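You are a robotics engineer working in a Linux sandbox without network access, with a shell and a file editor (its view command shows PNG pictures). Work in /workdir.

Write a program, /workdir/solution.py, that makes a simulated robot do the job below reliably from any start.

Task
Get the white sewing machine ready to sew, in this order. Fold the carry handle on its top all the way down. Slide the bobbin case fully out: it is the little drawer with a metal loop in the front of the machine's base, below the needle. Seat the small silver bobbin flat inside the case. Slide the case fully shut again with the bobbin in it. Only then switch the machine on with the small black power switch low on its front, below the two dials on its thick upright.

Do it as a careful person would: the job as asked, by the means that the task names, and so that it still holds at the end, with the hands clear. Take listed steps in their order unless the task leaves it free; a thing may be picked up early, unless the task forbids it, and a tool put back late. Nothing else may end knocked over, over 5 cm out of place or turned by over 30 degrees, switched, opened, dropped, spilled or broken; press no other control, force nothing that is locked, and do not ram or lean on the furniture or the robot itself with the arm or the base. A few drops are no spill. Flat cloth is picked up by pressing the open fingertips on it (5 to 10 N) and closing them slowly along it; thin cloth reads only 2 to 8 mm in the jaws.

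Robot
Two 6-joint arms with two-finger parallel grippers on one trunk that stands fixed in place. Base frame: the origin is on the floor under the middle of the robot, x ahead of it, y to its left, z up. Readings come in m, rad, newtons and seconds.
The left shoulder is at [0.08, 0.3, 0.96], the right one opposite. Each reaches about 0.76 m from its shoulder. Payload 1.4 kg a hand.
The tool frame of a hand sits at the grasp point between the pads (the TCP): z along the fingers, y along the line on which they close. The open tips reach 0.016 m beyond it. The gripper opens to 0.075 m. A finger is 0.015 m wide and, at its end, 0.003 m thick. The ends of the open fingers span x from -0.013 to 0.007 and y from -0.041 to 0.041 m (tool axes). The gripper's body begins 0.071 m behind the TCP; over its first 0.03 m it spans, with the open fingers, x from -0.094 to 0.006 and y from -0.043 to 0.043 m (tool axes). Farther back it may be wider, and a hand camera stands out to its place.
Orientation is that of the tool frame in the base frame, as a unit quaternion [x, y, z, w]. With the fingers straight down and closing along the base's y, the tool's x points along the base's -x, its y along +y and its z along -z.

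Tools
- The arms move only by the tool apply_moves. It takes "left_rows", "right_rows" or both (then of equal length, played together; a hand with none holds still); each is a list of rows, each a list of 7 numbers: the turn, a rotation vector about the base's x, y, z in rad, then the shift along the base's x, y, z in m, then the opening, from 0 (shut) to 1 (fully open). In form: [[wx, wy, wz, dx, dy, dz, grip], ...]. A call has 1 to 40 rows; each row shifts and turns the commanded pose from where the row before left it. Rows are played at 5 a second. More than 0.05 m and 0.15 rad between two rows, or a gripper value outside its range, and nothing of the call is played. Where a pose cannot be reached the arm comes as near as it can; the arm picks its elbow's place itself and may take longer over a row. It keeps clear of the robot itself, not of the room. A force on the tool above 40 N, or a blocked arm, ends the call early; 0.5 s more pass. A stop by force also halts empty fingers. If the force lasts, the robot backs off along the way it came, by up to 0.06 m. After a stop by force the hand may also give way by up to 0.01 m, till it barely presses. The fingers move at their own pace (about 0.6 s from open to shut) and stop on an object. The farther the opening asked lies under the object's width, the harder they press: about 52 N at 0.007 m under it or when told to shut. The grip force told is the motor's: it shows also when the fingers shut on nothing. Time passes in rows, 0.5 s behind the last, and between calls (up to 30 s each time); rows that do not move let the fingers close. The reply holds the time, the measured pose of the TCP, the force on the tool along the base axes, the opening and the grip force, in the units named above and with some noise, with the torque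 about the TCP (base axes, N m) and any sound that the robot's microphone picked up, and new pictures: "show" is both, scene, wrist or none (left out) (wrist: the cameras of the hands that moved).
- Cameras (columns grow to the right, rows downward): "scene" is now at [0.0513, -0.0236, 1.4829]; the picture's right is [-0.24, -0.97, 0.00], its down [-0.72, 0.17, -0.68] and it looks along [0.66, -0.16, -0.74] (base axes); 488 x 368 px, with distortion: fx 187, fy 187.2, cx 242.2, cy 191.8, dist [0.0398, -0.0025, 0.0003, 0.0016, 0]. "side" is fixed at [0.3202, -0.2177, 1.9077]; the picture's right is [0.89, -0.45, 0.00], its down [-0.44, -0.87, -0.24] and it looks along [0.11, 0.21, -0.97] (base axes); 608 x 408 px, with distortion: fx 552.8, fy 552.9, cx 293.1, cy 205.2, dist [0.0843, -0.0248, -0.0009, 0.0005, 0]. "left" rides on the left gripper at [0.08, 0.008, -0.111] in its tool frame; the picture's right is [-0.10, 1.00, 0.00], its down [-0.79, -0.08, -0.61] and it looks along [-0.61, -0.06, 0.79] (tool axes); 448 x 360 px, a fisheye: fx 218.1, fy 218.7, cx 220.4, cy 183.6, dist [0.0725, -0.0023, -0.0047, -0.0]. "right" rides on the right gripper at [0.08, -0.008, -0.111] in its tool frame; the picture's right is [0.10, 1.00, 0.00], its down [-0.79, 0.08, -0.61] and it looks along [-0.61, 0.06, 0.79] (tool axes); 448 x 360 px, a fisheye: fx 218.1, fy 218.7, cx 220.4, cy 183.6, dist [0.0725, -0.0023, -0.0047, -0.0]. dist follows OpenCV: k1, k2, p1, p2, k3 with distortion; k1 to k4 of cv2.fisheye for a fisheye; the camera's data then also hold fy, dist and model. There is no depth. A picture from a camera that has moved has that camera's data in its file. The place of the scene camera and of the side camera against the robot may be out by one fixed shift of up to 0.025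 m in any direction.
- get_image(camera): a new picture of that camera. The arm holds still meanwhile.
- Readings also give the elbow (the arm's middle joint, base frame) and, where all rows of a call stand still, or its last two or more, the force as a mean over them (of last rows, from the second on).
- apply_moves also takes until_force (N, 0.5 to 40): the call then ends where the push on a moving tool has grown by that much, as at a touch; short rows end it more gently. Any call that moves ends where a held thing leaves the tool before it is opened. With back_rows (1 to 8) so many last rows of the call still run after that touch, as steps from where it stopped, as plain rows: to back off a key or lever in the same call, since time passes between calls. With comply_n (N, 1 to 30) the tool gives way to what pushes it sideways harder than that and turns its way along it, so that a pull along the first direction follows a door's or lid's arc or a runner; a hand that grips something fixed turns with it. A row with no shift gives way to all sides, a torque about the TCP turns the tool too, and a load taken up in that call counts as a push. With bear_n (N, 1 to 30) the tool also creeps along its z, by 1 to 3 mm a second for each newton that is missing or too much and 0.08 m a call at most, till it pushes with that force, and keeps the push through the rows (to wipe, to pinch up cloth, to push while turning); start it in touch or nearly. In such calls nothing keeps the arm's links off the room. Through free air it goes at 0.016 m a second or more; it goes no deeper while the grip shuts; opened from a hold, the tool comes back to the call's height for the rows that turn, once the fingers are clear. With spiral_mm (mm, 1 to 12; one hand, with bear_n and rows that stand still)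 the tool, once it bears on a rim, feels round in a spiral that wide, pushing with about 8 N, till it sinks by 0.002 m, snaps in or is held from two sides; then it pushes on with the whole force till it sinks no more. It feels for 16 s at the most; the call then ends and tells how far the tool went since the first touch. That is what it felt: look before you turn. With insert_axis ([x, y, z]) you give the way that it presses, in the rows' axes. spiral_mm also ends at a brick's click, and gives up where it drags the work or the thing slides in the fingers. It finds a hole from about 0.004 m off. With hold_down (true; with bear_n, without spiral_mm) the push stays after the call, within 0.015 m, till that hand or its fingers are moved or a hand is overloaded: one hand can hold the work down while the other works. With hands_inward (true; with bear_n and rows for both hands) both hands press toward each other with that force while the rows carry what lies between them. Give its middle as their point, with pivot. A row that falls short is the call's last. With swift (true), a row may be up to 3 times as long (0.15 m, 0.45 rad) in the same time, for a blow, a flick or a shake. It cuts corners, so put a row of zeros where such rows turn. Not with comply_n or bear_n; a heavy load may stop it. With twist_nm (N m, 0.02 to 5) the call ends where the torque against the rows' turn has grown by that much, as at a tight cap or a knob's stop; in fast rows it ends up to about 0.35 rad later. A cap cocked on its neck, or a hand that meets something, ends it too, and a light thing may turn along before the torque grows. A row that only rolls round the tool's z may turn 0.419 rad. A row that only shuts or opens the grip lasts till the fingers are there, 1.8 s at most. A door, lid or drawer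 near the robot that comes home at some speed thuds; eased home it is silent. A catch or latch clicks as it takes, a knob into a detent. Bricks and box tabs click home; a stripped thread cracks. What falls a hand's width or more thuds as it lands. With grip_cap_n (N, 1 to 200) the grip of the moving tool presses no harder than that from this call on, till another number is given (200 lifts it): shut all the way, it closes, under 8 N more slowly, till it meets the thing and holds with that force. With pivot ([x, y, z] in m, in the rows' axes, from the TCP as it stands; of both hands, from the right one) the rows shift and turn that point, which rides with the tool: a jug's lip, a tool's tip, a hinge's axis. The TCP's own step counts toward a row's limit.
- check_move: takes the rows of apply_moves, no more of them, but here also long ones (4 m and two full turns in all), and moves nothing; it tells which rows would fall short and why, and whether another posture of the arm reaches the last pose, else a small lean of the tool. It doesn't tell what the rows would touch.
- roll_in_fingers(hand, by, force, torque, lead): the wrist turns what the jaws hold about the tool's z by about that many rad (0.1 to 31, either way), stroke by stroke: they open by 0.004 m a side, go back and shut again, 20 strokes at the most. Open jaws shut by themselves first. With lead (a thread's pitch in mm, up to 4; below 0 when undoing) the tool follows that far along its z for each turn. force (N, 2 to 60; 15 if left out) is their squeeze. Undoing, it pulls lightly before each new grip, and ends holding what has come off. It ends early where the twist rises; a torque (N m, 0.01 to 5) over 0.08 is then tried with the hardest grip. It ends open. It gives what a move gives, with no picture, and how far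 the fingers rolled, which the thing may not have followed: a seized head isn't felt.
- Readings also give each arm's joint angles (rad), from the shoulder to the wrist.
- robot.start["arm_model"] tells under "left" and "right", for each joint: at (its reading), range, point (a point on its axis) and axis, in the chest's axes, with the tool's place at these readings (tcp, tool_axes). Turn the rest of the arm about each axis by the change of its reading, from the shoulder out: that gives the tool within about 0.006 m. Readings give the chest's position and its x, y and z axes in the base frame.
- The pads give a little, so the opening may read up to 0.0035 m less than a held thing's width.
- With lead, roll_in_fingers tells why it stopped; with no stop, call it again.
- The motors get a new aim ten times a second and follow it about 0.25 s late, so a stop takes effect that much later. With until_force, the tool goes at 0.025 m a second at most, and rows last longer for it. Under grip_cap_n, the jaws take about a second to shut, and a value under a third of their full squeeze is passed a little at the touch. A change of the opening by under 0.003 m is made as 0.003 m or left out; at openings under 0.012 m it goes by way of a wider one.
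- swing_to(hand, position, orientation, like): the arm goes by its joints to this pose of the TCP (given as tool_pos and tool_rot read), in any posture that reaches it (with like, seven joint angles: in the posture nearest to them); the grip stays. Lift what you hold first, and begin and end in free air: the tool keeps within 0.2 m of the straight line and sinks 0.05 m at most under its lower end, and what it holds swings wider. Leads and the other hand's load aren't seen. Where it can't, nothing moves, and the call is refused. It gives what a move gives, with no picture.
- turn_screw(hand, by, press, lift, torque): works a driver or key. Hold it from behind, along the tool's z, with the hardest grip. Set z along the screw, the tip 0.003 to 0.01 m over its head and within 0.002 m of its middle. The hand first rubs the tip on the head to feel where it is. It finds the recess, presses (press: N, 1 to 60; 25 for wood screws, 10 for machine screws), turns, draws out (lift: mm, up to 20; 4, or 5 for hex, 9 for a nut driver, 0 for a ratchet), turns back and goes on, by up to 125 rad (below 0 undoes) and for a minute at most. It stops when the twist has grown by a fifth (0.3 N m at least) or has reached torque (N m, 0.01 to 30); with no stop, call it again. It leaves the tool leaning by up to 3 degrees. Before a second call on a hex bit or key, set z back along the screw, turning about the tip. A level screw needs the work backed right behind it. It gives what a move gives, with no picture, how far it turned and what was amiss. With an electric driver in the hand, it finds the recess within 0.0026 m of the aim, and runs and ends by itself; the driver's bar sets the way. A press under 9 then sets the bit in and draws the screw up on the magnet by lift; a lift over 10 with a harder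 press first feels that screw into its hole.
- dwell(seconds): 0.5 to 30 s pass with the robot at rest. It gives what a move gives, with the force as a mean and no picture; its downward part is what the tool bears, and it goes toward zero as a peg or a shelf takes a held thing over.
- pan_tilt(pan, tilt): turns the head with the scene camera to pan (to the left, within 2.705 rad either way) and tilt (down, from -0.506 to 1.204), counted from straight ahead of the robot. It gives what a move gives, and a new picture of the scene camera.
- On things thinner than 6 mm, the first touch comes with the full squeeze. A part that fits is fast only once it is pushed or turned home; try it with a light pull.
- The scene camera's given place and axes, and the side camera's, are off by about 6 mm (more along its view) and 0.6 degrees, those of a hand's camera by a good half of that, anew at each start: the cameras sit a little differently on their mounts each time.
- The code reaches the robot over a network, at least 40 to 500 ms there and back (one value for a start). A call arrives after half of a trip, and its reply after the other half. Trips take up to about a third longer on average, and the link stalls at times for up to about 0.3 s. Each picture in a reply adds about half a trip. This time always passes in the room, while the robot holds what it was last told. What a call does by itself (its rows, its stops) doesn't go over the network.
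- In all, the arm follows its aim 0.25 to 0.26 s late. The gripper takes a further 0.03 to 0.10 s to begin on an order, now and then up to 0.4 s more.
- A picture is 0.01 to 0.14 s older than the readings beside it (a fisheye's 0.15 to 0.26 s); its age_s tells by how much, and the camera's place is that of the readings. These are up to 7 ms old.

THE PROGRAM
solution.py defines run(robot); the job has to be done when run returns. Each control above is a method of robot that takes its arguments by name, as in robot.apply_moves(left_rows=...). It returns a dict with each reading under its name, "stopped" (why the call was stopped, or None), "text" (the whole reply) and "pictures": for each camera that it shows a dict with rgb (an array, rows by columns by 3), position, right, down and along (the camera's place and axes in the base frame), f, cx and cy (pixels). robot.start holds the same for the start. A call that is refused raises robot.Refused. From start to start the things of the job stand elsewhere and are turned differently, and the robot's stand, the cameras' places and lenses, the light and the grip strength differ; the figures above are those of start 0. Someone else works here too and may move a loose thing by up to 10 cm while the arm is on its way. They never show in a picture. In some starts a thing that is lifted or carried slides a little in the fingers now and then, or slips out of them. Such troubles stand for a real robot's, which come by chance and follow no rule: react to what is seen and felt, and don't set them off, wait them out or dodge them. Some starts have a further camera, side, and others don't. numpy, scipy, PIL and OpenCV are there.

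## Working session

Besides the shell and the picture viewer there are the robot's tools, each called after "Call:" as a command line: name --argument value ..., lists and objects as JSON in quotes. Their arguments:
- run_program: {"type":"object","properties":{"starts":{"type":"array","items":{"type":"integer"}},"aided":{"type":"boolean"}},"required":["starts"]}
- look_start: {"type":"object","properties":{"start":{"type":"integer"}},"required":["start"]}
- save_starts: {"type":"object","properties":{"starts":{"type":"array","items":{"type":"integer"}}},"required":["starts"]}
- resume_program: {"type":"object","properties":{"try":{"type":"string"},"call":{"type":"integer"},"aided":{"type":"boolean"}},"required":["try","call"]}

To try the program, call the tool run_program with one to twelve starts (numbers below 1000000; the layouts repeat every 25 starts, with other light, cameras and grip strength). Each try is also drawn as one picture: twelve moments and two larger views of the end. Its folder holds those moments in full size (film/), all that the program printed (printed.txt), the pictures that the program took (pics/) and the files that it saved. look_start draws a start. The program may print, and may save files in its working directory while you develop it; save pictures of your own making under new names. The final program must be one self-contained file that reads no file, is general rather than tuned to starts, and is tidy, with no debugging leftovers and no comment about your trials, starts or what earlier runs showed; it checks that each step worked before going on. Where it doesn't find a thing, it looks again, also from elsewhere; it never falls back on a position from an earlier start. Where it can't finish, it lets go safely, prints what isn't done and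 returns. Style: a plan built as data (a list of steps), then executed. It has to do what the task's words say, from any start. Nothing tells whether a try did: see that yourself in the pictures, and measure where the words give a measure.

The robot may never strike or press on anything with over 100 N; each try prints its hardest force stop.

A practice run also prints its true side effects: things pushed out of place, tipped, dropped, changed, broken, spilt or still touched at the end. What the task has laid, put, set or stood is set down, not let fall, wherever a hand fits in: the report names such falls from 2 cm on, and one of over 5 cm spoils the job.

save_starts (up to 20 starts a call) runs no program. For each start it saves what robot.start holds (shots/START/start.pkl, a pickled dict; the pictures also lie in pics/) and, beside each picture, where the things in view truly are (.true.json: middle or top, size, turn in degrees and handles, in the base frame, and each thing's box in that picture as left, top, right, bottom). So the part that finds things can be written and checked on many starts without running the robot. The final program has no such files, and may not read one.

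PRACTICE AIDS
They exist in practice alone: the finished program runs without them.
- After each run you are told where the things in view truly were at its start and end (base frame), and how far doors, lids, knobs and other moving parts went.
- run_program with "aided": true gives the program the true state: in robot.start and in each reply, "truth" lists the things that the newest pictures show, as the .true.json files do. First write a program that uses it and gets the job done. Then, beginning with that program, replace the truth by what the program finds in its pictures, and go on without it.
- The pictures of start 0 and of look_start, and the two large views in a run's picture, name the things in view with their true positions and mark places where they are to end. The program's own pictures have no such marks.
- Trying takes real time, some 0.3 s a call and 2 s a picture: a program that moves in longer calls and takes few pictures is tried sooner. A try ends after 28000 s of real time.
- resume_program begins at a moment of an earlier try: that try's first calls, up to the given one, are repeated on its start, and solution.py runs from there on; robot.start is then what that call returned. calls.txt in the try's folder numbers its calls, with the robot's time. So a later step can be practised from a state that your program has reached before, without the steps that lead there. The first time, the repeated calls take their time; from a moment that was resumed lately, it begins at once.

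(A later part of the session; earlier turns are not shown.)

```bash
cd /workdir; ls; ls src dev; wc -l src/*; cat src/10_geometry.py src/20_vision.py
```

```text
__pycache__
dev
pics
runs
shots
solution.py
src
src_v1
src_v2
src_v3
start0
dev:
a.png
b.png
ba2.py
bs.py
cam.py
col.py
dbg.py
e1.py
e2.py
gb.pkl
head.py
j1.py
j2.py
jl.py
kin.py
m_scene.png
m_side.png
mdl.py
mk.sh
mkres.py
mos.py
mosaic.py
p1.pkl
p2.pkl
par.py
pl.sh
rl.py
s0.png
s1.png
sm.py
survey.py
survey2.py
t1.py
t10.py
t11.py
t12.py
t13.py
t14.py
t15.py
t16.py
t17.py
t18.py
t19.py
t2.py
t20.py
t21.py
t22.py
t23.py
t24.py
t25.py
t26.py
t27.py
t28.py
t29.py
t3.py
t30.py
t31.py
t32.py
t33.py
t34.py
t35.py
t36.py
t37.py
t38.py
t4.py
t5.py
t6.py
t7.py
t8.py
t9.py
v008.pkl
v009.pkl
x1.py
x10.py
x2.py
x3.py
x4.py
x5.py
x6.py
x7.py
x8.py
x9.py
z.py

src:
10_geometry.py
20_vision.py
25_things.py
27_find.py
30_hand.py
40_steps.py
50_plan.py
   81 src/10_geometry.py
  263 src/20_vision.py
  142 src/25_things.py
  200 src/27_find.py
  261 src/30_hand.py
  450 src/40_steps.py
   65 src/50_plan.py
 1462 total
import contextlib
import itertools
from typing import Callable, NamedTuple

import cv2
import numpy as np
from scipy.optimize import least_squares
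from scipy.spatial.transform import Rotation

X, Y, Z = np.eye(3)


# ---------------------------------------------------------------- geometry

def vec(*values):
    return np.array(values, float)


def norm(v):
    return np.linalg.norm(v, axis=-1)


def unit(v):
    return v / np.maximum(np.linalg.norm(v, axis=-1, keepdims=True), 1e-12)


def dot(a, b):
    return np.sum(a * b, axis=-1)


def tilt(axis):
    """Degrees between an axis and the upright."""
    return np.degrees(np.arccos(min(abs(axis[2]), 1.0)))


def turn(rotvec):
    return Rotation.from_rotvec(rotvec).as_matrix()


def turn_between(start, end):
    return Rotation.from_matrix(end @ start.T).as_rotvec()


class Pose(NamedTuple):
    rot: np.ndarray
    pos: np.ndarray

    def __matmul__(self, other):
        return Pose(self.rot @ other.rot, self.rot @ other.pos + self.pos)

    def inverse(self):
        return Pose(self.rot.T, -self.rot.T @ self.pos)

    def apply(self, points):
        return points @ self.rot.T + self.pos

    def shifted(self, shift):
        return Pose(self.rot, self.pos + shift)

    def nudged(self, twist, about):
        """Turned by twist[:3] about a point, then shifted by twist[3:]."""
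        rot = turn(twist[:3])
        return Pose(rot @ self.rot, rot @ (self.pos - about) + about + twist[3:])

    def twist_to(self, other):
        return np.r_[turn_between(self.rot, other.rot), other.pos - self.pos]

    def toward(self, other, share):
        return self.nudged(share * self.twist_to(other), self.pos)


ORIGIN = Pose(np.eye(3), np.zeros(3))


def aim(heading, pitch, roll=0.0, lean=0.0):
    """Tool orientation, in degrees: fingers pitched from straight down toward
    the heading, rolled about themselves and leant over about the heading."""
    heading, pitch, roll, lean = np.radians([heading, pitch, roll, lean])
    down = np.diag([-1.0, 1.0, -1.0])
    return turn(heading * Z) @ turn(lean * X) @ turn(-pitch * Y) @ down @ turn(roll * Z)


# ---------------------------------------------------------------- pictures

RED, WARM, BRIGHT, UNTEAL = range(4)


class View:
    """A picture with its lens, its camera's read pose and its colour channels."""

    def __init__(self, picture):
        axes = np.array([picture["right"], picture["down"], picture["along"]]).T
        self.pose = Pose(Rotation.from_matrix(axes).as_matrix(), vec(*picture["position"]))
        self.focal = vec(picture["f"], picture.get("fy", picture["f"]))
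        self.centre = vec(picture["cx"], picture["cy"])
        self.dist = vec(*picture.get("dist", np.zeros(5)))
        self.fisheye = picture.get("model") == "fisheye"
        self.rgb = cv2.GaussianBlur(np.asarray(picture["rgb"], np.float32), (0, 0), 0.7)
        red, green, blue = np.moveaxis(self.rgb, 2, 0)
        grey = self.rgb.mean(2)
        light = cv2.GaussianBlur(grey, (0, 0), 10) + 12
        self.channels = np.stack([red, 0.6 * red - blue, grey, 2 * (red - green)]) / light
        # redness beyond that of wood, yellowness and lightness, all but free of shadow and glare
        self.shades = np.log(self.rgb + 10) @ np.array([[1, -1.5, 0.5], [0, 1, -1], [0, 1, 0]]).T
        self.shades[..., 0] = np.maximum(self.shades[..., 0], -0.08)
        self.free = np.zeros(red.shape, np.uint8)
        self.free[4:-4, 4:-4] = 1
        if self.fisheye:
            rows, cols = np.indices(red.shape)
            self.free[np.hypot(cols - self.centre[0], rows - self.centre[1]) > 1.1 * self.focal[0]] = 0

    def project(self, points):
        """Pixels of points given in the camera's frame."""
        x, y, z = np.moveaxis(points, -1, 0)
        k = self.dist
        if self.fisheye:
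            r = np.hypot(x, y) + 1e-12
            angle = np.minimum(np.arctan2(r, z), 1.6)
            scale = angle * np.polyval([k[3], k[2], k[1], k[0], 1], angle ** 2) / r
            flat = np.stack([x * scale, y * scale], -1)
        else:
            a, b = np.clip([x / np.maximum(z, 1e-3), y / np.maximum(z, 1e-3)], -2, 2)
            r2 = a * a + b * b
            scale = np.polyval([k[4], k[1], k[0], 1], r2)
            flat = np.stack([a * scale + 2 * k[2] * a * b + k[3] * (r2 + 2 * a * a),
                             b * scale + 2 * k[3] * a * b + k[2] * (r2 + 2 * b * b)], -1)
        return flat * self.focal + self.centre

    def rays(self, pixels):
        """Unit directions of pixels in the camera's frame."""
        flat = ((np.asarray(pixels, float) - self.centre) / self.focal).reshape(-1, 1, 2)
        undistort = cv2.fisheye.undistortPoints if self.fisheye else cv2.undistortPoints
        flat = undistort(flat, np.eye(3), self.dist).reshape(-1, 2)
        return unit(np.c_[flat, np.ones(len(flat))])

    def sample(self, channel, pixels):
        """Bilinear samples; channel broadcasts against the pixels."""
        _, height, width = self.channels.shape
        x = np.clip(pixels[..., 0], 0, width - 1.001)
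        y = np.clip(pixels[..., 1], 0, height - 1.001)
        col, row = x.astype(int), y.astype(int)
        x, y = x - col, y - row
        flat, at = self.channels.ravel(), (channel * height + row) * width + col
        return ((flat[at] * (1 - x) + flat[at + 1] * x) * (1 - y)
                + (flat[at + width] * (1 - x) + flat[at + width + 1] * x) * y)

    def shows(self, pixels):
        height, width = self.free.shape
        col = np.clip(np.rint(pixels[..., 0]), 0, width - 1).astype(int)
        row = np.clip(np.rint(pixels[..., 1]), 0, height - 1).astype(int)
        return self.free[row, col] > 0

    def hull(self, points):
        return cv2.convexHull(np.rint(self.project(points)).astype(np.int32))

    def cover(self, points, margin=2):
        """Leave the hull of these camera-frame points out of all fits."""
        hull = self.hull(points)
        cv2.fillConvexPoly(self.free, hull, 0)
        cv2.polylines(self.free, [hull], True, 0, 2 * margin + 1)


# ---------------------------------------------------------------- edge models
# A model is a table of edge samples. Across each, one colour channel rises
# toward "out". A mark lies on a surface with the normal "face"; a contour
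# (face zero) is a rounded corner that shows only where it bounds the solid.

EDGE = np.dtype([("at", float, 3), ("along", float, 3), ("out", float, 3), ("face", float, 3),
                 ("round", float), ("length", float), ("channel", int), ("weight", float)])


def edge(at, along, out, channel, face=0.0, rounding=0.0, weight=1.0):
    table = np.zeros(len(at), EDGE)
    table["at"], table["along"], table["out"], table["face"] = at, unit(along), unit(out), face
    table["length"] = np.linalg.norm(along, axis=-1)
    table["round"], table["channel"], table["weight"] = rounding, channel, weight
    return table


def line(start, end, out, channel, step=0.008, **options):
    count = max(2, round(np.linalg.norm(end - start) / step))
    share = (np.arange(count)[:, None] + 0.5) / count
    return edge(start + share * (end - start), (end - start) / count, out, channel, **options)


def panel(low, high, face, channel, **options):
    """Outline of a dark rectangle that lies on a surface."""
    parts = []
    for along, across in itertools.permutations(np.eye(3)[face == 0]):
        length, width = dot(high - low, along) * along, dot(high - low, across) * across
        parts += [line(start, start + length, out, channel, face=face, **options)
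                  for start, out in ((low, -across), (low + width, across))]
    return np.concatenate(parts)


def spokes(axis, count):
    first = unit(np.cross(axis, X if abs(axis[0]) < 0.9 else Y))
    angles = np.linspace(0, 2 * np.pi, count, endpoint=False)[:, None]
    return np.cos(angles) * first + np.sin(angles) * np.cross(axis, first)


def disc(centre, axis, radius, thickness, channel, count=16):
    """Contour of a short cylinder whose face lies at centre."""
    out = spokes(axis, count)
    along = np.cross(axis, out) * 2 * np.pi * radius / count
    return np.concatenate([edge(centre - depth * axis + radius * out, along, out + side * axis, channel)
                           for depth, side in ((0, 1), (thickness, -1))])


def box(low, high, rounding, channel, **options):
    """Contour of a box with rounded edges."""
    bounds = np.array([low + rounding, high - rounding])
    parts = []
    for axis, first, second in itertools.product(range(3), (0, 1), (0, 1)):
        across = [(axis + 1) % 3, (axis + 2) % 3]
        ends, out = bounds.copy(), np.zeros(3)
        ends[:, across] = bounds[(first, second), across]
        out[across] = 2 * first - 1, 2 * second - 1
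        parts.append(line(*ends, out, channel, rounding=rounding, **options))
    return np.concatenate(parts)


def box_span(origin, directions, solids):
    """Where each ray enters each of the solids; inf where it misses."""
    slope = 1 / np.where(np.abs(directions) < 1e-9, 1e-9, directions)
    cuts = (solids[None] - origin) * slope[:, None, None]
    enter, leave = cuts.min(2).max(2), cuts.max(2).min(2)
    return np.where((enter < leave) & (leave > 0), enter, np.inf)


class Model(NamedTuple):
    edges: np.ndarray
    solids: np.ndarray = np.zeros((0, 2, 3))


class Fit(NamedTuple):
    camera: Pose
    support: float
    share: float


def visible_edges(view, model, camera):
    """The samples that show from this camera pose: table, points, pixels, normals."""
    edges = model.edges
    sight = unit(edges["at"] - camera.pos)
    side = unit(np.cross(edges["along"], sight))
    side *= np.sign(dot(side, edges["out"]))[:, None]
    is_mark = edges["face"].any(1)
    keep = np.where(is_mark, dot(edges["face"], sight) < -0.12, dot(side, edges["out"]) > 0.705)
    edges, side, is_mark = edges[keep], side[keep], is_mark[keep]
    points = edges["at"] + edges["round"][:, None] * side
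    to_camera = camera.inverse()
    pixels = view.project(to_camera.apply(points))
    keep = view.shows(pixels)
    if len(model.solids):
        way = points + 0.001 * side - camera.pos
        entry = box_span(camera.pos, way, model.solids).min(1)
        keep &= np.where(is_mark | (edges["channel"] != WARM), entry > 0.995, np.isinf(entry))
    edges, points, pixels, side = edges[keep], points[keep], pixels[keep], side[keep]
    tangent = (view.project(to_camera.apply(points + 1e-4 * edges["along"])) - pixels) / 1e-4
    edges["weight"] *= np.minimum(np.linalg.norm(tangent, axis=1) * edges["length"] / 4, 1.5)
    normal = unit(tangent)[:, ::-1] * (1, -1)
    outward = view.project(to_camera.apply(points + 1e-4 * side)) - pixels
    return edges, points, pixels, normal * np.sign(dot(normal, outward))[:, None]


def match_edges(view, edges, pixels, normal, reach):
    """Offset along each normal to the nearby edge, and how clear that edge is."""
    step = 0.5 if reach < 5 else 1.0
    half = round(1 / step)
    offsets = np.arange(-reach - 1, reach + 1 + step / 2, step)
    across = pixels[:, None] + offsets[:, None] * normal[:, None]
    tangent = (normal[:, ::-1] * (1, -1))[:, None]
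    channel = edges["channel"][:, None]
    profile = sum(view.sample(channel, across + s * tangent) for s in (-1.0, 1.0)) / 2
    rise = profile[:, 2 * half:] - profile[:, :-2 * half]
    free = view.shows(across)
    before, here, after = rise[:, :-2], rise[:, 1:-1], rise[:, 2:]
    offsets = offsets[half + 1:-half - 1]
    peak = (here >= before) & (here > after) & (free[:, 2 * half:] & free[:, :-2 * half])[:, 1:-1]
    clear = np.clip((here - 0.03) / 0.12, 0, 1) * peak
    best = np.argmax(clear * (1 + here) * np.exp(-(offsets / reach) ** 2), 1)
    pick = np.arange(len(edges)), best
    bend = np.minimum(before[pick] - 2 * here[pick] + after[pick], -1e-6)
    fraction = np.clip((before[pick] - after[pick]) / (2 * bend), -0.5, 0.5)
    return offsets[best] + step * fraction, clear[pick]


def agreement(view, model, camera):
    """How much of the model lies on edges of the picture: support and share."""
    edges, _, pixels, normal = visible_edges(view, model, camera)
    if not len(edges):
        return 0.0, 0.0
    offset, clear = match_edges(view, edges, pixels, normal, 3)
    support = np.sum(edges["weight"] * clear * np.exp(-(offset / 1.5) ** 2))
    return support, support / edges["weight"].sum()


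def fit_camera(view, model, guess, leeway, about, reaches=(12, 8, 6, 4, 3, 3, 2.5), start=None):
    """The camera pose in the model's frame that lays the model on the picture.

    leeway holds how far the guess may be off: turns about the point `about`
    (rad) and shifts (m), along the model's axes."""
    leeway = np.asarray(leeway, float)
    twist = np.zeros(6) if start is None else np.array(start, float)
    for reach in reaches:
        camera = guess.nudged(twist, about)
        edges, points, pixels, normal = visible_edges(view, model, camera)
        if len(edges) < 6:
            return Fit(guess, 0.0, 0.0)
        offset, clear = match_edges(view, edges, pixels, normal, reach)
        slopes = np.stack([
            dot(view.project(guess.nudged(twist + d, about).inverse().apply(points)) - pixels, normal)
            for d in 1e-5 * np.eye(6)], 1) / 1e-5
        change = np.zeros(6)
        for scale in (0.6 * reach, 0.35 * reach, 0.25 * reach):
            miss = offset - slopes @ change
            weight = edges["weight"] * clear / (1 + (miss / scale) ** 2) / max(scale, 1) ** 2
            normal_matrix = slopes.T @ (weight[:, None] * slopes) + np.diag(leeway ** -2)
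            change = np.linalg.solve(normal_matrix, slopes.T @ (weight * offset) - twist / leeway ** 2)
        twist += change
    agree = edges["weight"] * clear * np.exp(-(miss / 1.2) ** 2)
    return Fit(guess.nudged(twist, about), agree.sum(), agree.sum() / edges["weight"].sum())


def spread_starts(turns, shifts):
    """Twists from which to start a fit: none, and both ways along each axis."""
    steps = np.diag([turns] * 3 + [shifts] * 3)
    steps = steps[steps.any(1)]
    return np.concatenate([np.zeros((1, 6)), steps, -steps])


def best_fit(fits):
    return max(fits, key=lambda fit: fit.support)


def peaks(score, count, radius):
    """The highest places of a map, no two within the radius: (score, column, row)."""
    score, found = np.array(score, np.float32), []
    for _ in range(count):
        _, best, _, place = cv2.minMaxLoc(score)
        found.append((best, *place))
        cv2.circle(score, place, radius, -1e9, -1)
    return found
```

```bash
cd /workdir; cat src/25_things.py src/27_find.py
```

```text
# ---------------------------------------------------------------- the things
# Shapes of the machine in its own frame: the origin is on the table under its
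# middle, x runs from the needle toward the upright, y to its back, z up.

BODY = [(vec(-0.200, -0.085, 0.001), vec(0.200, 0.085, 0.070), 0.004),   # base
        (vec(0.070, -0.065, 0.066), vec(0.2005, 0.065, 0.280), 0.019),   # upright
        (vec(-0.185, -0.050, 0.195), vec(0.090, 0.050, 0.291), 0.019),   # arm
        (vec(-0.185, -0.050, 0.150), vec(-0.090, 0.050, 0.215), 0.013)]  # head
BODY_SOLIDS = np.array([[low + 0.3 * r, high - 0.3 * r] for low, high, r in BODY])
DIALS = [(vec(0.135, -0.0832, 0.150), 0.0113), (vec(0.135, -0.0832, 0.225), 0.0171),
         (vec(-0.060, -0.0685, 0.250), 0.0102)]
START_KEY = vec(-0.150, -0.0548, 0.185)
STRIPE = (0.0117, 0.0170)
PANELS = [(vec(-0.1700, -0.0405, 0.070), vec(-0.1000, 0.0310, 0.070), Z),      # needle plate
          (vec(-0.1622, -0.0850, 0.028), vec(-0.1078, -0.0850, 0.0584), -Y),   # opening of the case
          (vec(0.1475, -0.0655, 0.089), vec(0.1721, -0.0655, 0.1001), -Y)]     # plate of the switch

CASE_X = -0.135
CASE_TRAVEL = 0.052
CASE_FRONT = (vec(CASE_X - 0.0225, -0.0897, 0.0293), vec(CASE_X + 0.0225, -0.0861, 0.054))
LOOP = vec(CASE_X, -0.1096, 0.043)
SEAT = vec(CASE_X, -0.109, 0.033)   # middle of the case's floor, with the case out
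CASE_INSIDE = vec(0.018, 0.027, 0.025)   # its room about that point

HANDLE_PIVOT, HANDLE_REACH, HANDLE_TUBE = vec(0, 0.0095, 0.294), 0.041, 0.005
HANDLE_DOWN = np.radians(85)

KNOB = vec(0.15525, -0.078, 0.095)   # middle of the switch's front, when off
SWITCH_TRAVEL, SWITCHED_ON = 0.010, 0.0092

KEEP_OUT = np.array([(low, high) for low, high, _ in BODY] + [
    (vec(0.115, -0.086, 0.135), vec(0.155, -0.06, 0.245)),     # dials
    (vec(-0.072, -0.070, 0.238), vec(-0.048, -0.05, 0.262)),   # tension dial
    (vec(-0.162, -0.057, 0.173), vec(-0.104, -0.05, 0.197)),   # keys
    (vec(-0.165, -0.030, 0.070), vec(-0.105, 0.045, 0.150)),   # needle and presser foot
    (vec(-0.158, -0.166, 0.028), vec(-0.112, -0.08, 0.055)),   # bobbin case, in or out
    (vec(-0.062, -0.040, 0.290), vec(0.130, 0.055, 0.350))])   # handle and spool

BOBBIN_RADIUS, BOBBIN_HEIGHT = 0.01025, 0.012
BOBBIN_FLANGE, BOBBIN_THREAD, BOBBIN_HOLE = 0.0014, 0.0074, 0.0024

FULL_OPENING = 0.075


def body_edges():
    parts = [box(low, high, rounding, WARM, step=0.008, weight=0.5) for low, high, rounding in BODY]
    for z, out in zip(STRIPE, (-Z, Z)):
        parts.append(line(vec(-0.192, -0.085, z), vec(0.192, -0.085, z), out, RED, 0.006, face=-Y))
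        parts.append(line(vec(-0.200, -0.078, z), vec(-0.200, 0.078, z), out, RED, 0.006, face=-X))
    parts += [disc(centre, -Y, radius, 0.005, BRIGHT) for centre, radius in DIALS]
    parts += [panel(low, high, face, BRIGHT, step=0.004) for low, high, face in PANELS]
    parts.append(disc(START_KEY, -Y, 0.0113, 0.003, RED))
    return np.concatenate(parts)


def case_edges(out):
    return box(*(corner - out * Y for corner in CASE_FRONT), 0.0, UNTEAL, step=0.003)


def handle_bar(angle):
    return HANDLE_PIVOT + HANDLE_REACH * vec(0, -np.sin(angle), np.cos(angle))


def handle_edges(angle):
    bar, half = handle_bar(angle), vec(0.05, HANDLE_TUBE, HANDLE_TUBE)
    edges = np.concatenate([box(bar - half, bar + half, 0.98 * HANDLE_TUBE, channel, step=0.005)
                            for channel in (RED, WARM)])
    return edges[np.abs(edges["along"][:, 0]) > 0.5]


def knob_edges(slid):
    """The lower half of the switch's front, which from above stands out against the white."""
    middle = KNOB + slid * X
    edges = panel(middle - vec(0.00575, 0, 0.0058), middle + vec(0.00575, 0, 0.001), -Y, BRIGHT, step=0.002, weight=2)
    return edges[edges["out"][:, 2] < 0.5]


BODY_EDGES = body_edges()


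def machine_model(case_out=None):
    """The machine, with its bobbin case where that is known."""
    if case_out is None:
        return Model(BODY_EDGES, BODY_SOLIDS)
    return Model(np.concatenate([BODY_EDGES, case_edges(case_out)]), BODY_SOLIDS)


# A finger as its camera sees it, in the tool frame: (x, z) of the pad's far
# edge and (thickness, z) of the flank that faces the camera.
PAD_EDGE = [(0.004, 0.0154), (-0.003, 0.0155), (-0.0063, 0.0143), (-0.011, 0.0088),
            (-0.0182, 0.0006), (-0.0256, -0.0112)]
FLANK = [(0.0028, 0.012), (0.0046, 0.002), (0.0065, -0.009), (0.0077, -0.0135),
         (0.0135, -0.027), (0.0197, -0.042)]
FINGER_HULLS = [
    [(0.006, 0, 0.016), (-0.006, 0, 0.016), (0.006, 0.003, 0.016), (0.006, 0.008, -0.014),
     (0.006, 0, -0.014), (-0.028, 0, -0.014), (-0.028, 0.008, -0.014)],
    [(0.006, 0.008, -0.014), (0.006, 0, -0.014), (-0.028, 0, -0.014), (0.008, 0.025, -0.055),
     (0.008, 0, -0.055), (-0.07, 0, -0.075), (0.008, 0.022, -0.075), (0.008, 0, -0.075)]]
PALM = np.array(list(itertools.product((0.008, -0.09), (-0.045, 0, 0.045), (-0.068, -0.12, -0.2))))


def finger_model(opening):
    parts = []
    for side in (-1, 1):
        pad = [vec(x, side * opening / 2, z) for x, z in PAD_EDGE]
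        flank = [vec(0.006, side * (opening / 2 + thickness), z) for thickness, z in FLANK]
        for corners, out in ((pad, -side * Y), (flank, side * Y)):
            parts += [line(a, b, out, RED, 0.003, face=X) for a, b in zip(corners, corners[1:])]
        tip = [vec(0.005, side * (opening / 2 + y), 0.0159) for y in (0.0008, 0.0022)]
        parts.append(line(*tip, Z, RED, face=X, weight=6))
    return Model(np.concatenate(parts))


def hand_hulls(opening):
    """Convex pieces of the gripper in the tool frame."""
    return [PALM] + [(np.array(hull) + opening / 2 * Y) * (1, side, 1)
                     for hull in FINGER_HULLS for side in (-1, 1)]


def block(low, high, step=0.015):
    axes = [np.linspace(a, b, 2 + int((b - a) / step)) for a, b in zip(low, high)]
    return np.stack(np.meshgrid(*axes), -1).reshape(-1, 3)


def hand_points(opening):
    """Points all over the gripper, with its carriages, motor and camera."""
    half = opening / 2
    fingers = [block((x, -half - thickness, z), (0.006, half + thickness, z))
               for x, thickness, z in ((-0.005, 0.003, 0.016), (-0.018, 0.005, 0.0), (-0.03, 0.009, -0.017),
                                       (-0.045, 0.016, -0.034))]
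    return np.concatenate(fingers + [block((-0.094, -half - 0.043, -0.075), (0.006, half + 0.043, -0.05)),
                                     block((-0.1, -0.043, -0.115), (0.006, 0.043, -0.09)),
                                     block((-0.075, -0.031, -0.2), (-0.013, 0.031, -0.13)),
                                     block((0.06, -0.028, -0.145), (0.115, 0.028, -0.1))])


def clearance(pose, opening):
    """How far the gripper stays from the machine."""
    points = pose.apply(hand_points(opening))[:, None]
    gaps = np.maximum(np.maximum(KEEP_OUT[:, 0] - points, points - KEEP_OUT[:, 1]), 0)
    return np.sqrt(dot(gaps, gaps).min())


# ---------------------------------------------------------------- finding things

WORKSPACE = np.array(list(itertools.product((0.35, 0.85), (-0.35, 0.35), (0.8, 1.05))))


def machine_guesses(view):
    """Rough upright poses at which the machine's outline fits round something white."""
    warm = cv2.GaussianBlur(view.channels[WARM], (0, 0), 2)
    white = cv2.GaussianBlur(view.rgb.min(2) - 0.5 * view.rgb.max(2), (0, 0), 9)
    outline = Model(BODY_EDGES[BODY_EDGES["channel"] == WARM][::4], BODY_SOLIDS)
    shifts = np.stack(np.meshgrid(*[np.arange(-32, 33, 4)] * 2), -1).reshape(-1, 1, 2)
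    middle, guesses = vec(0, 0, 0.15), []
    within_reach = np.zeros(white.shape, np.uint8)
    cv2.fillConvexPoly(within_reach, view.hull(view.pose.inverse().apply(WORKSPACE)), 1)

    def standing(pixel, distance, yaw):
        return Pose(turn(yaw * Z), view.pose.apply(distance * view.rays(pixel)[0]) - middle)

    def warmth(pixels):
        col, row = np.moveaxis(np.rint(pixels).astype(int), -1, 0)
        return warm[np.clip(row, 0, warm.shape[0] - 1), np.clip(col, 0, warm.shape[1] - 1)]

    for (_, *seed), distance, yaw in itertools.product(
            peaks(white * within_reach, 7, 35), (0.62, 0.71, 0.81, 0.93), np.radians(np.arange(-180, 1, 15))):
        camera = standing(seed, distance, yaw).inverse() @ view.pose
        edges, _, pixels, normal = visible_edges(view, outline, camera)
        if len(edges) > 20:
            rise = warmth(pixels + shifts + 3 * normal) - warmth(pixels + shifts - 3 * normal)
            scores = np.clip(rise, -0.2, 0.2) @ edges["weight"] / np.sqrt(edges["weight"].sum())
            guesses.append((scores.max(), standing(seed + shifts[scores.argmax(), 0], distance, yaw)))
    return [pose for _, pose in sorted(guesses, key=lambda guess: -guess[0])[:14]]


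def find_machine(view):
    """The machine's pose in the base frame, or None if the picture doesn't show it."""
    leeway = vec(0.01, 0.01, 0.2, 0.04, 0.04, 0.04)
    fits = [fit_camera(view, machine_model(), guess.inverse() @ view.pose, leeway, vec(0, 0, 0.15),
                       reaches=(8, 8, 6, 6, 4, 4, 3, 3, 2.5)) for guess in machine_guesses(view)]
    fit = max(fits, key=lambda fit: fit.support * fit.share, default=None)
    if fit is None or fit.share < 0.45 or fit.support < 20:
        return None
    rot, pos = view.pose @ fit.camera.inverse()
    return Pose(turn(np.arctan2(rot[1, 0], rot[0, 0]) * Z), pos)


def read_part(sight, edges, positions):
    """The position of a moving part that the picture bears out best, or None."""
    support = np.array([agreement(sight.view, Model(edges(position), BODY_SOLIDS), sight.camera)[0]
                        for position in positions])
    best = support.argmax()
    rival = support[np.abs(np.arange(len(positions)) - best) > 6].max()
    return positions[best] if support[best] > max(4, 1.3 * rival) else None


def grey_specks(view, camera, cell=0.002):
    """Places on the table with a small grey thing on bare wood, the clearest first."""
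    low = vec(-0.7, -0.25, BOBBIN_HEIGHT / 2)
    points = low + cell * np.stack(np.meshgrid(np.arange(400), np.arange(280), 0), -1)[:, :, 0]
    local = camera.inverse().apply(points)
    pixels = view.project(local).astype(np.float32)
    steep = camera.pos[2] > 0.3 * np.linalg.norm(local, axis=2)
    before_robot = view.pose.apply(local)[..., 0] > 0.15
    seen = view.shows(pixels) & steep & before_robot & (local[..., 2] > 0.02)
    seen[seen] = np.isinf(box_span(camera.pos, points[seen] - camera.pos, BODY_SOLIDS).min(1))
    rgb = cv2.remap(view.rgb, pixels[..., 0], pixels[..., 1], cv2.INTER_LINEAR) + 6
    yellow = cv2.GaussianBlur(np.log(rgb[..., 1] / rgb[..., 2]), (0, 0), 0.004 / cell)
    around = np.where(seen, yellow, np.inf)
    ring = np.sort([np.roll(around, step, (0, 1))
                    for step in np.rint(spokes(Z, 16)[:, :2] * 0.026 / cell).astype(int)], axis=0)
    score = np.where(seen & np.isfinite(ring[11]), ring[1] - yellow, 0)
    return [points[row, col] for clear, col, row in peaks(score, 2, round(0.03 / cell)) if clear > 0.02]


class Bobbin(NamedTuple):
    middle: np.ndarray
    axis: np.ndarray
    likeness: float = 0.0

    def carried(self, pose):
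        return Bobbin(pose.apply(self.middle), pose.rot @ self.axis, self.likeness)

    def stature(self):
        """The height of its middle over what it rests on."""
        return BOBBIN_HEIGHT / 2 * abs(self.axis[2]) + BOBBIN_RADIUS * norm(self.axis[:2])


def bobbin_layers(origin, rays, bobbin, softness):
    """How far each ray is covered by the near flange, its hole, the thread and the far flange."""
    start = origin - bobbin.middle
    axis = bobbin.axis * np.copysign(1, start @ bobbin.axis)
    height, climb = start @ axis, rays @ axis + 1e-9
    start, rays = start - height * axis, rays - climb[..., None] * axis
    nearest = -(rays @ start) / (dot(rays, rays) + 1e-12)

    def cover(low, high, radius):
        distance = np.clip(nearest, *np.sort([(low - height) / climb, (high - height) / climb], axis=0))
        return np.clip((radius - norm(start + distance[..., None] * rays)) / softness + 0.5, 0, 1)

    top, inner = BOBBIN_HEIGHT / 2, BOBBIN_HEIGHT / 2 - BOBBIN_FLANGE
    near, hole = cover(inner, top, BOBBIN_RADIUS), cover(top, top, BOBBIN_HOLE)
    thread = cover(-inner, inner, BOBBIN_THREAD) * (1 - near)
    far = cover(-top, -inner, BOBBIN_RADIUS) * (1 - near - thread)
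    return np.stack([near - hole, hole, thread, far], -1)


class Patch:
    """The round piece of a picture about a point."""

    def __init__(self, sight, point, radius):
        view, camera = sight.view, sight.camera
        local = camera.inverse().apply(point)
        self.origin, self.pixel_size = camera.pos, norm(local) / view.focal[0]
        reach = int(min(radius / self.pixel_size, 60))
        self.offsets = np.stack(np.meshgrid(*[np.arange(-reach, reach + 1)] * 2), -1)
        pixels = np.rint(view.project(local)).astype(int) + self.offsets
        self.used = view.shows(pixels) & (norm(self.offsets) <= reach)
        self.rays = (view.rays(pixels) @ camera.rot.T).reshape(*self.used.shape, 3)
        self.shades = np.zeros(self.rays.shape)
        self.shades[self.used] = view.shades[tuple(pixels[self.used].T[::-1])]

    def layers(self, bobbin):
        return cv2.GaussianBlur(bobbin_layers(self.origin, self.rays, bobbin, self.pixel_size), (0, 0), 1.1)


def centre_on_red(sight, guess, radius):
    """The guess, moved across the line of sight onto the reddest thing of its shape nearby."""
    patch = Patch(sight, guess.middle, radius + BOBBIN_RADIUS)
    if not patch.used.any():
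        return guess
    red = np.where(patch.used, patch.shades[..., 0] - np.median(patch.shades[patch.used, 0]), 0)
    drawn = patch.layers(guess) @ (0, 1, 1, 0)
    score = cv2.filter2D(red, -1, drawn - cv2.GaussianBlur(drawn, (0, 0), 0.005 / patch.pixel_size),
                         borderType=cv2.BORDER_CONSTANT)
    _, col, row = peaks(score * (norm(patch.offsets) * patch.pixel_size <= radius), 1, 1)[0]
    return guess._replace(middle=patch.origin + norm(guess.middle - patch.origin) * patch.rays[row, col])


def fit_bobbin(sight, guess, shift_leeway, tilt_leeway):
    """The pose near the guess at which a drawn bobbin explains the picture best.

    Its likeness, from 0 to 1, tells how much of the red there it accounts for."""
    start = centre_on_red(sight, guess, 2 * shift_leeway.max())
    patch = Patch(sight, start.middle, 0.018)
    if patch.used.mean() < 0.3:
        return guess._replace(likeness=0.0)
    shades = patch.shades[patch.used]
    backdrop = np.c_[np.ones(len(shades)), patch.offsets[patch.used] / patch.offsets.max()]
    tilts = spokes(guess.axis, 4)[:2] * tilt_leeway

    def posed(change):
        return Bobbin(start.middle + change[:3] * shift_leeway, unit(guess.axis + change[3:] @ tilts))

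    def explain(change):
        basis = np.c_[patch.layers(posed(change))[patch.used], backdrop]
        colours = np.linalg.solve(basis.T @ basis + 1e-3 * np.eye(7), basis.T @ shades)
        return shades - basis @ colours, colours

    def misfit(change, scale):
        return np.r_[(explain(change)[0] / scale).ravel(), (posed(change).middle - guess.middle) / shift_leeway,
                     change[3:]]

    change = np.zeros(5)
    for _ in range(2):
        scale = 5 * (explain(change)[0].std(0) + 0.01)
        change = least_squares(misfit, change, args=(scale,), max_nfev=12).x
    left, colours = explain(change)
    flange, hole, thread, _, ground = colours[:5, 0]
    red_on_grey = max(hole, thread) - max(flange, 0) > 0.3 and ground < 0.2
    return posed(change)._replace(likeness=red_on_grey * (1 - left[:, 0].var() / shades[:, 0].var()))


def in_case(point):
    return bool(np.all(np.abs(point - SEAT) < CASE_INSIDE))


def shows_table(sight, point):
    patch = Patch(sight, point, BOBBIN_RADIUS)
    return patch.used.any() and np.median(patch.shades[patch.used, 1]) > 0.25


def spot_bobbin(sight):
    """The bobbin wherever the picture shows it, on the table or in the open case; else None."""
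    view, camera = sight.view, sight.camera
    red = cv2.GaussianBlur(view.shades[..., 0], (0, 0), 1.5) - cv2.GaussianBlur(view.shades[..., 0], (0, 0), 8)
    rays = (view.rays(np.moveaxis(np.indices(red.shape)[::-1], 0, -1)) @ camera.rot.T).reshape(*red.shape, 3)
    fits = []
    for clear, col, row in peaks(red * view.free * (rays[..., 2] < -0.25), 4, 15):
        ray = rays[row, col]
        cased, loose = (camera.pos + ray * (floor + BOBBIN_HEIGHT / 2 - camera.pos[2]) / ray[2]
                        for floor in (SEAT[2], 0))
        way, farthest = (cased - camera.pos, 0.27) if in_case(cased) else (loose - camera.pos, 0.4)
        if clear > 0.1 and norm(way) < farthest and box_span(camera.pos, way[None], BODY_SOLIDS).min() > 1:
            for axis in (Z, *spokes(Z, 8)[:4]):
                fits.append(fit_bobbin(sight, Bobbin(camera.pos + way, axis), vec(0.008, 0.008, 0.004), 0.3))
                if fits[-1].likeness > 0.93:
                    return fits[-1]
    return max((fit for fit in fits if fit.likeness > (0.7 if in_case(fit.middle) else 0.86)),
               key=lambda fit: fit.likeness, default=None)
```

```bash
cd /workdir; cat src/30_hand.py
```

```text
# ---------------------------------------------------------------- the robot

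JOINT_STIFFNESS = vec(80, 80, 80, 10, 10, 10)         # N m per rad
JOINT_FRICTION = vec(0.35, 1.0, 0.6, 0.1, 0.1, 0.06)  # N m
DETOURS = [vec(0, 0, 0)] + [size * way for size in (0.025, 0.05, 0.08, 0.12) for way in (-Y, -X, Z, -X - Y)]


class Failed(Exception):
    """A step could not be done."""


class Lost(Failed):
    """The machine is not where it was thought to be."""


class Sight(NamedTuple):
    view: View
    camera: Pose
    placed: bool


class Hand:
    """One arm. Poses are those of the TCP in the machine's frame, as its camera
    has shown them to be; the readings only carry them from look to look."""

    def __init__(self, cell, name):
        self.cell, self.robot, self.name = cell, cell.robot, name
        self.grip = min(self.opening() / FULL_OPENING, 1.0)
        self.mount = self.reading().inverse() @ View(self.robot.start["pictures"][name]).pose
        self.home, self.command = self.reading(), None
        self.forget()

    def forget(self):
        self.turn_error, self.shift_error, self.last_placed = np.eye(3), np.zeros(3), None

    def reads(self, what):
        return self.cell.state[f"{self.name}_{what}"]

    def reading(self):
        return Pose(Rotation.from_quat(self.reads("tool_rot")).as_matrix(), vec(*self.reads("tool_pos")))

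    def opening(self):
        return self.reads("width")

    def true_pose(self, reading):
        read = self.cell.machine.inverse() @ reading
        return Pose(self.turn_error @ read.rot, read.pos + self.shift_error)

    def read_pose(self, pose):
        return self.cell.machine @ Pose(self.turn_error.T @ pose.rot, pose.pos - self.shift_error)

    def pose(self):
        return self.true_pose(self.reading())

    def aimed(self):
        return self.true_pose(self.command)

    def chest(self):
        state = self.cell.state
        return self.cell.machine.inverse() @ Pose(np.array(state["chest axes"]).T, vec(*state["chest position"]))

    def joints(self, change):
        """Axes and points of the joints and the TCP's pose by the arm's model, after a change of the joints."""
        model = self.robot.start["arm_model"][self.name]
        moving = np.any(model["axis"], axis=1)
        angles = np.subtract(self.reads("joint angles"), model["at"])[moving] + change
        link, axes, points = self.chest(), [], []
        for axis, point, angle in zip(np.array(model["axis"])[moving], np.array(model["point"])[moving], angles):
            axes.append(link.rot @ axis)
            points.append(link.apply(point))
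            link = link @ ORIGIN.nudged(np.r_[axis * angle, 0, 0, 0], point)
        return np.array(axes), np.array(points), link @ ORIGIN.shifted(model["tcp"])

    def heading_to(self, point):
        """The heading in degrees from the shoulder to a point."""
        x, y, _ = point - self.joints(0)[1][0]
        return np.degrees(np.arctan2(y, x))

    def jacobian(self, change=0):
        """The TCP's turn and shift for a turn of each joint."""
        axes, points, tool = self.joints(change)
        return np.vstack([axes.T, np.cross(axes, tool.pos - points).T])

    def pose_after(self, change):
        here = self.pose()
        return here.nudged(self.joints(0)[2].twist_to(self.joints(change)[2]), here.pos)

    def change_for(self, pose):
        """The change of the joints that brings the hand to a pose nearby."""
        change = np.zeros(len(JOINT_STIFFNESS))
        for _ in range(3):
            change += np.linalg.lstsq(self.jacobian(change), self.pose_after(change).twist_to(pose), rcond=0.01)[0]
        return change

    def force(self):
        """What the fingers push with, from how far the soft joints trail their command."""
        torque = JOINT_STIFFNESS * self.change_for(self.aimed())
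        return np.linalg.lstsq((self.jacobian()[3:] / JOINT_FRICTION).T, torque / JOINT_FRICTION, rcond=None)[0]

    # -- moving

    def anchor(self):
        """Makes the place where the arm stands its command."""
        self.command = self.reading()
        self.cell.state = self.robot.swing_to(hand=self.name, position=self.reads("tool_pos"),
                                              orientation=self.reads("tool_rot"), like=self.reads("joint angles"))

    def steps(self, poses):
        stops = [self.command, *map(self.read_pose, poses)]
        return [start.twist_to(end) for start, end in zip(stops, stops[1:])]

    def listed(self, rows):
        return {self.name + "_rows": [[*map(float, row), self.grip] for row in rows]}

    def can_reach(self, *poses):
        reply = self.robot.check_move(**self.listed(self.steps(poses)))
        return not any("would fall short" in key for key in reply)

    def play(self, rows, **options):
        for first in range(0, len(rows), 40):
            part = rows[first:first + 40]
            self.cell.state = state = self.robot.apply_moves(**self.listed(part), **options)
            if state["stopped"] or any("out of reach" in key for key in state):
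                self.anchor()
                raise Failed(f"the {self.name} hand was stopped: {state['stopped'] or 'out of reach'}")
            for row in part:
                self.command = self.command.nudged(row, self.command.pos)

    def move(self, *poses, speed=0.15):
        rows = []
        for step in self.steps(poses):
            count = int(max(1, np.ceil(norm(step[3:]) * 5 / speed), np.ceil(norm(step[:3]) / 0.12)))
            rows += [step / count] * count
        self.play(rows)

    def route(self, target):
        """Poses that lead to the target clear of the machine and the robot, or None."""
        start, opening = self.pose(), self.opening()
        if clearance(target, opening) < 0.006:
            return None
        margin = min(0.025, clearance(start, opening), clearance(target, opening)) - 0.002
        for detour in DETOURS:
            stops = [start, *(start.toward(target, share).shifted(detour) for share in (0.25, 0.75)), target]
            if all(clearance(a.toward(b, share), opening) > margin
                   for a, b in zip(stops, stops[1:]) for share in np.linspace(1, 0, 6, endpoint=False)):
                if self.can_reach(*stops[1:]):
                    return stops[1:]
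        return None

    def try_travel(self, *targets):
        """Goes through free air to the first of the targets that it can get to, if any."""
        for target in targets:
            route = self.route(target)
            if route:
                self.move(*route)
                if norm(self.pose().pos - target.pos) > 0.03:
                    raise Failed(f"the {self.name} hand is held up on its way")
                return target
        return None

    def travel(self, *targets):
        target = self.try_travel(*targets)
        if not target:
            raise Failed(f"the {self.name} hand has no clear way")
        return target

    def guide(self, target, tolerance=0.0015, limit=12.0):
        """Leads the soft joints along a straight line, by what they still fall
        short of it, till the hand is there or presses on something."""
        back = self.pose().pos - target.pos
        count = int(np.ceil(norm(back) / 0.01))
        for left in [*np.linspace(1, 0, count + 1)[1:], 0, 0, 0]:
            miss = self.pose().twist_to(target.shifted(left * back))
            arrived = not left and norm(miss[3:]) < tolerance and norm(miss[:3]) < 0.03
            if arrived or dot(self.force(), unit(miss[3:])) > limit:
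                return
            self.move(self.aimed().nudged(miss, self.aimed().pos), speed=0.05)

    def touch_down(self, target):
        """Lowers the hand onto a pose till it is felt to rest, which may be a little higher or lower."""
        stalled = 0.0
        while True:
            miss = self.pose().twist_to(target)
            height = -miss[5]
            if height < -0.01 or stalled > (0.005 if height < 0.008 else 0.02):
                return
            step = np.clip(height - 0.006, 0.004, 0.008)
            self.move(self.aimed().nudged(np.r_[0.7 * miss[:5], -step], self.aimed().pos), speed=0.04)
            sunk = height + target.pos[2] - self.pose().pos[2]
            stalled = stalled + step - sunk if sunk < 0.6 * step else 0.0

    def press(self, pose, force, at=np.zeros(3), speed=0.05):
        """Commands what makes the hand, at this pose, push with this force at a point of the tool."""
        change = self.change_for(pose)
        torque = self.jacobian(change).T @ np.r_[np.cross(pose.rot @ at, force), force]
        self.move(self.pose_after(change + torque / JOINT_STIFFNESS), speed=speed)

    def set_opening(self, width, force=200):
        self.grip = float(np.clip(width / FULL_OPENING, 0, 1))
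        self.play([np.zeros(6)] * 2, grip_cap_n=force)

    # -- looking

    def picture(self):
        return View(self.robot.get_image(camera=self.name)["pictures"][self.name])

    def fit_mount(self):
        """Finds how the camera sits on the hand, from the open fingers' outline."""
        view, model = self.picture(), finger_model(self.opening())
        fit = best_fit(fit_camera(view, model, self.mount, [0.004] * 3 + [0.003] * 3, self.mount.pos, start=start)
                       for start in spread_starts(0, 0.004))
        if fit.share > 0.6:
            self.mount = fit.camera

    def leeway(self):
        """How far the pose may have drifted since the last look: turn and shift."""
        if self.last_placed is None:
            return 0.05, 0.018
        angle, distance = norm(self.last_placed.twist_to(self.reading()).reshape(2, 3))
        return min(0.018 + 0.02 * angle + 0.08 * distance, 0.05), min(0.004 + 0.02 * distance, 0.009)

    def fit_machine(self):
        view = self.picture()
        for hull in hand_hulls(self.opening()):
            view.cover(self.mount.inverse().apply(hull))
        tool, model, leeway = self.pose(), machine_model(self.cell.case_out), self.leeway()
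        return view, best_fit(fit_camera(view, model, tool @ self.mount, np.repeat(leeway, 3), tool.pos, start=start)
                              for start in spread_starts(*leeway))

    def glance(self):
        """Takes a picture and corrects the hand's pose by the machine, if enough of that is in view."""
        for _ in range(2):
            view, fit = self.fit_machine()
            placed = fit.share > 0.48 and fit.support > 30
            if placed:
                seen, read = fit.camera @ self.mount.inverse(), self.cell.machine.inverse() @ self.reading()
                self.turn_error, self.shift_error = seen.rot @ read.rot.T, seen.pos - read.pos
                self.last_placed = self.reading()
            if placed or fit.support <= 100 * fit.share:
                return Sight(view, self.pose() @ self.mount, placed)
        raise Lost(f"the {self.name} camera does not see the machine where it should be")

    def look(self):
        sight = self.glance()
        if not sight.placed:
            raise Lost(f"the {self.name} camera sees too little of the machine")
        return sight


class Cell:
    """The robot and what it knows of its work."""

    def __init__(self, robot):
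        self.robot, self.state = robot, robot.start
        self.machine = None    # its pose in the base frame
        self.case_out = None   # how far the bobbin case was last seen to be out
        self.specks = []       # places on the table where the head saw something like the bobbin
        self.bobbin = None     # where it last lay, in the machine's frame
        self.held = None       # how it sits in the left hand, in the tool frame
        self.left, self.right = self.hands = Hand(self, "left"), Hand(self, "right")
```

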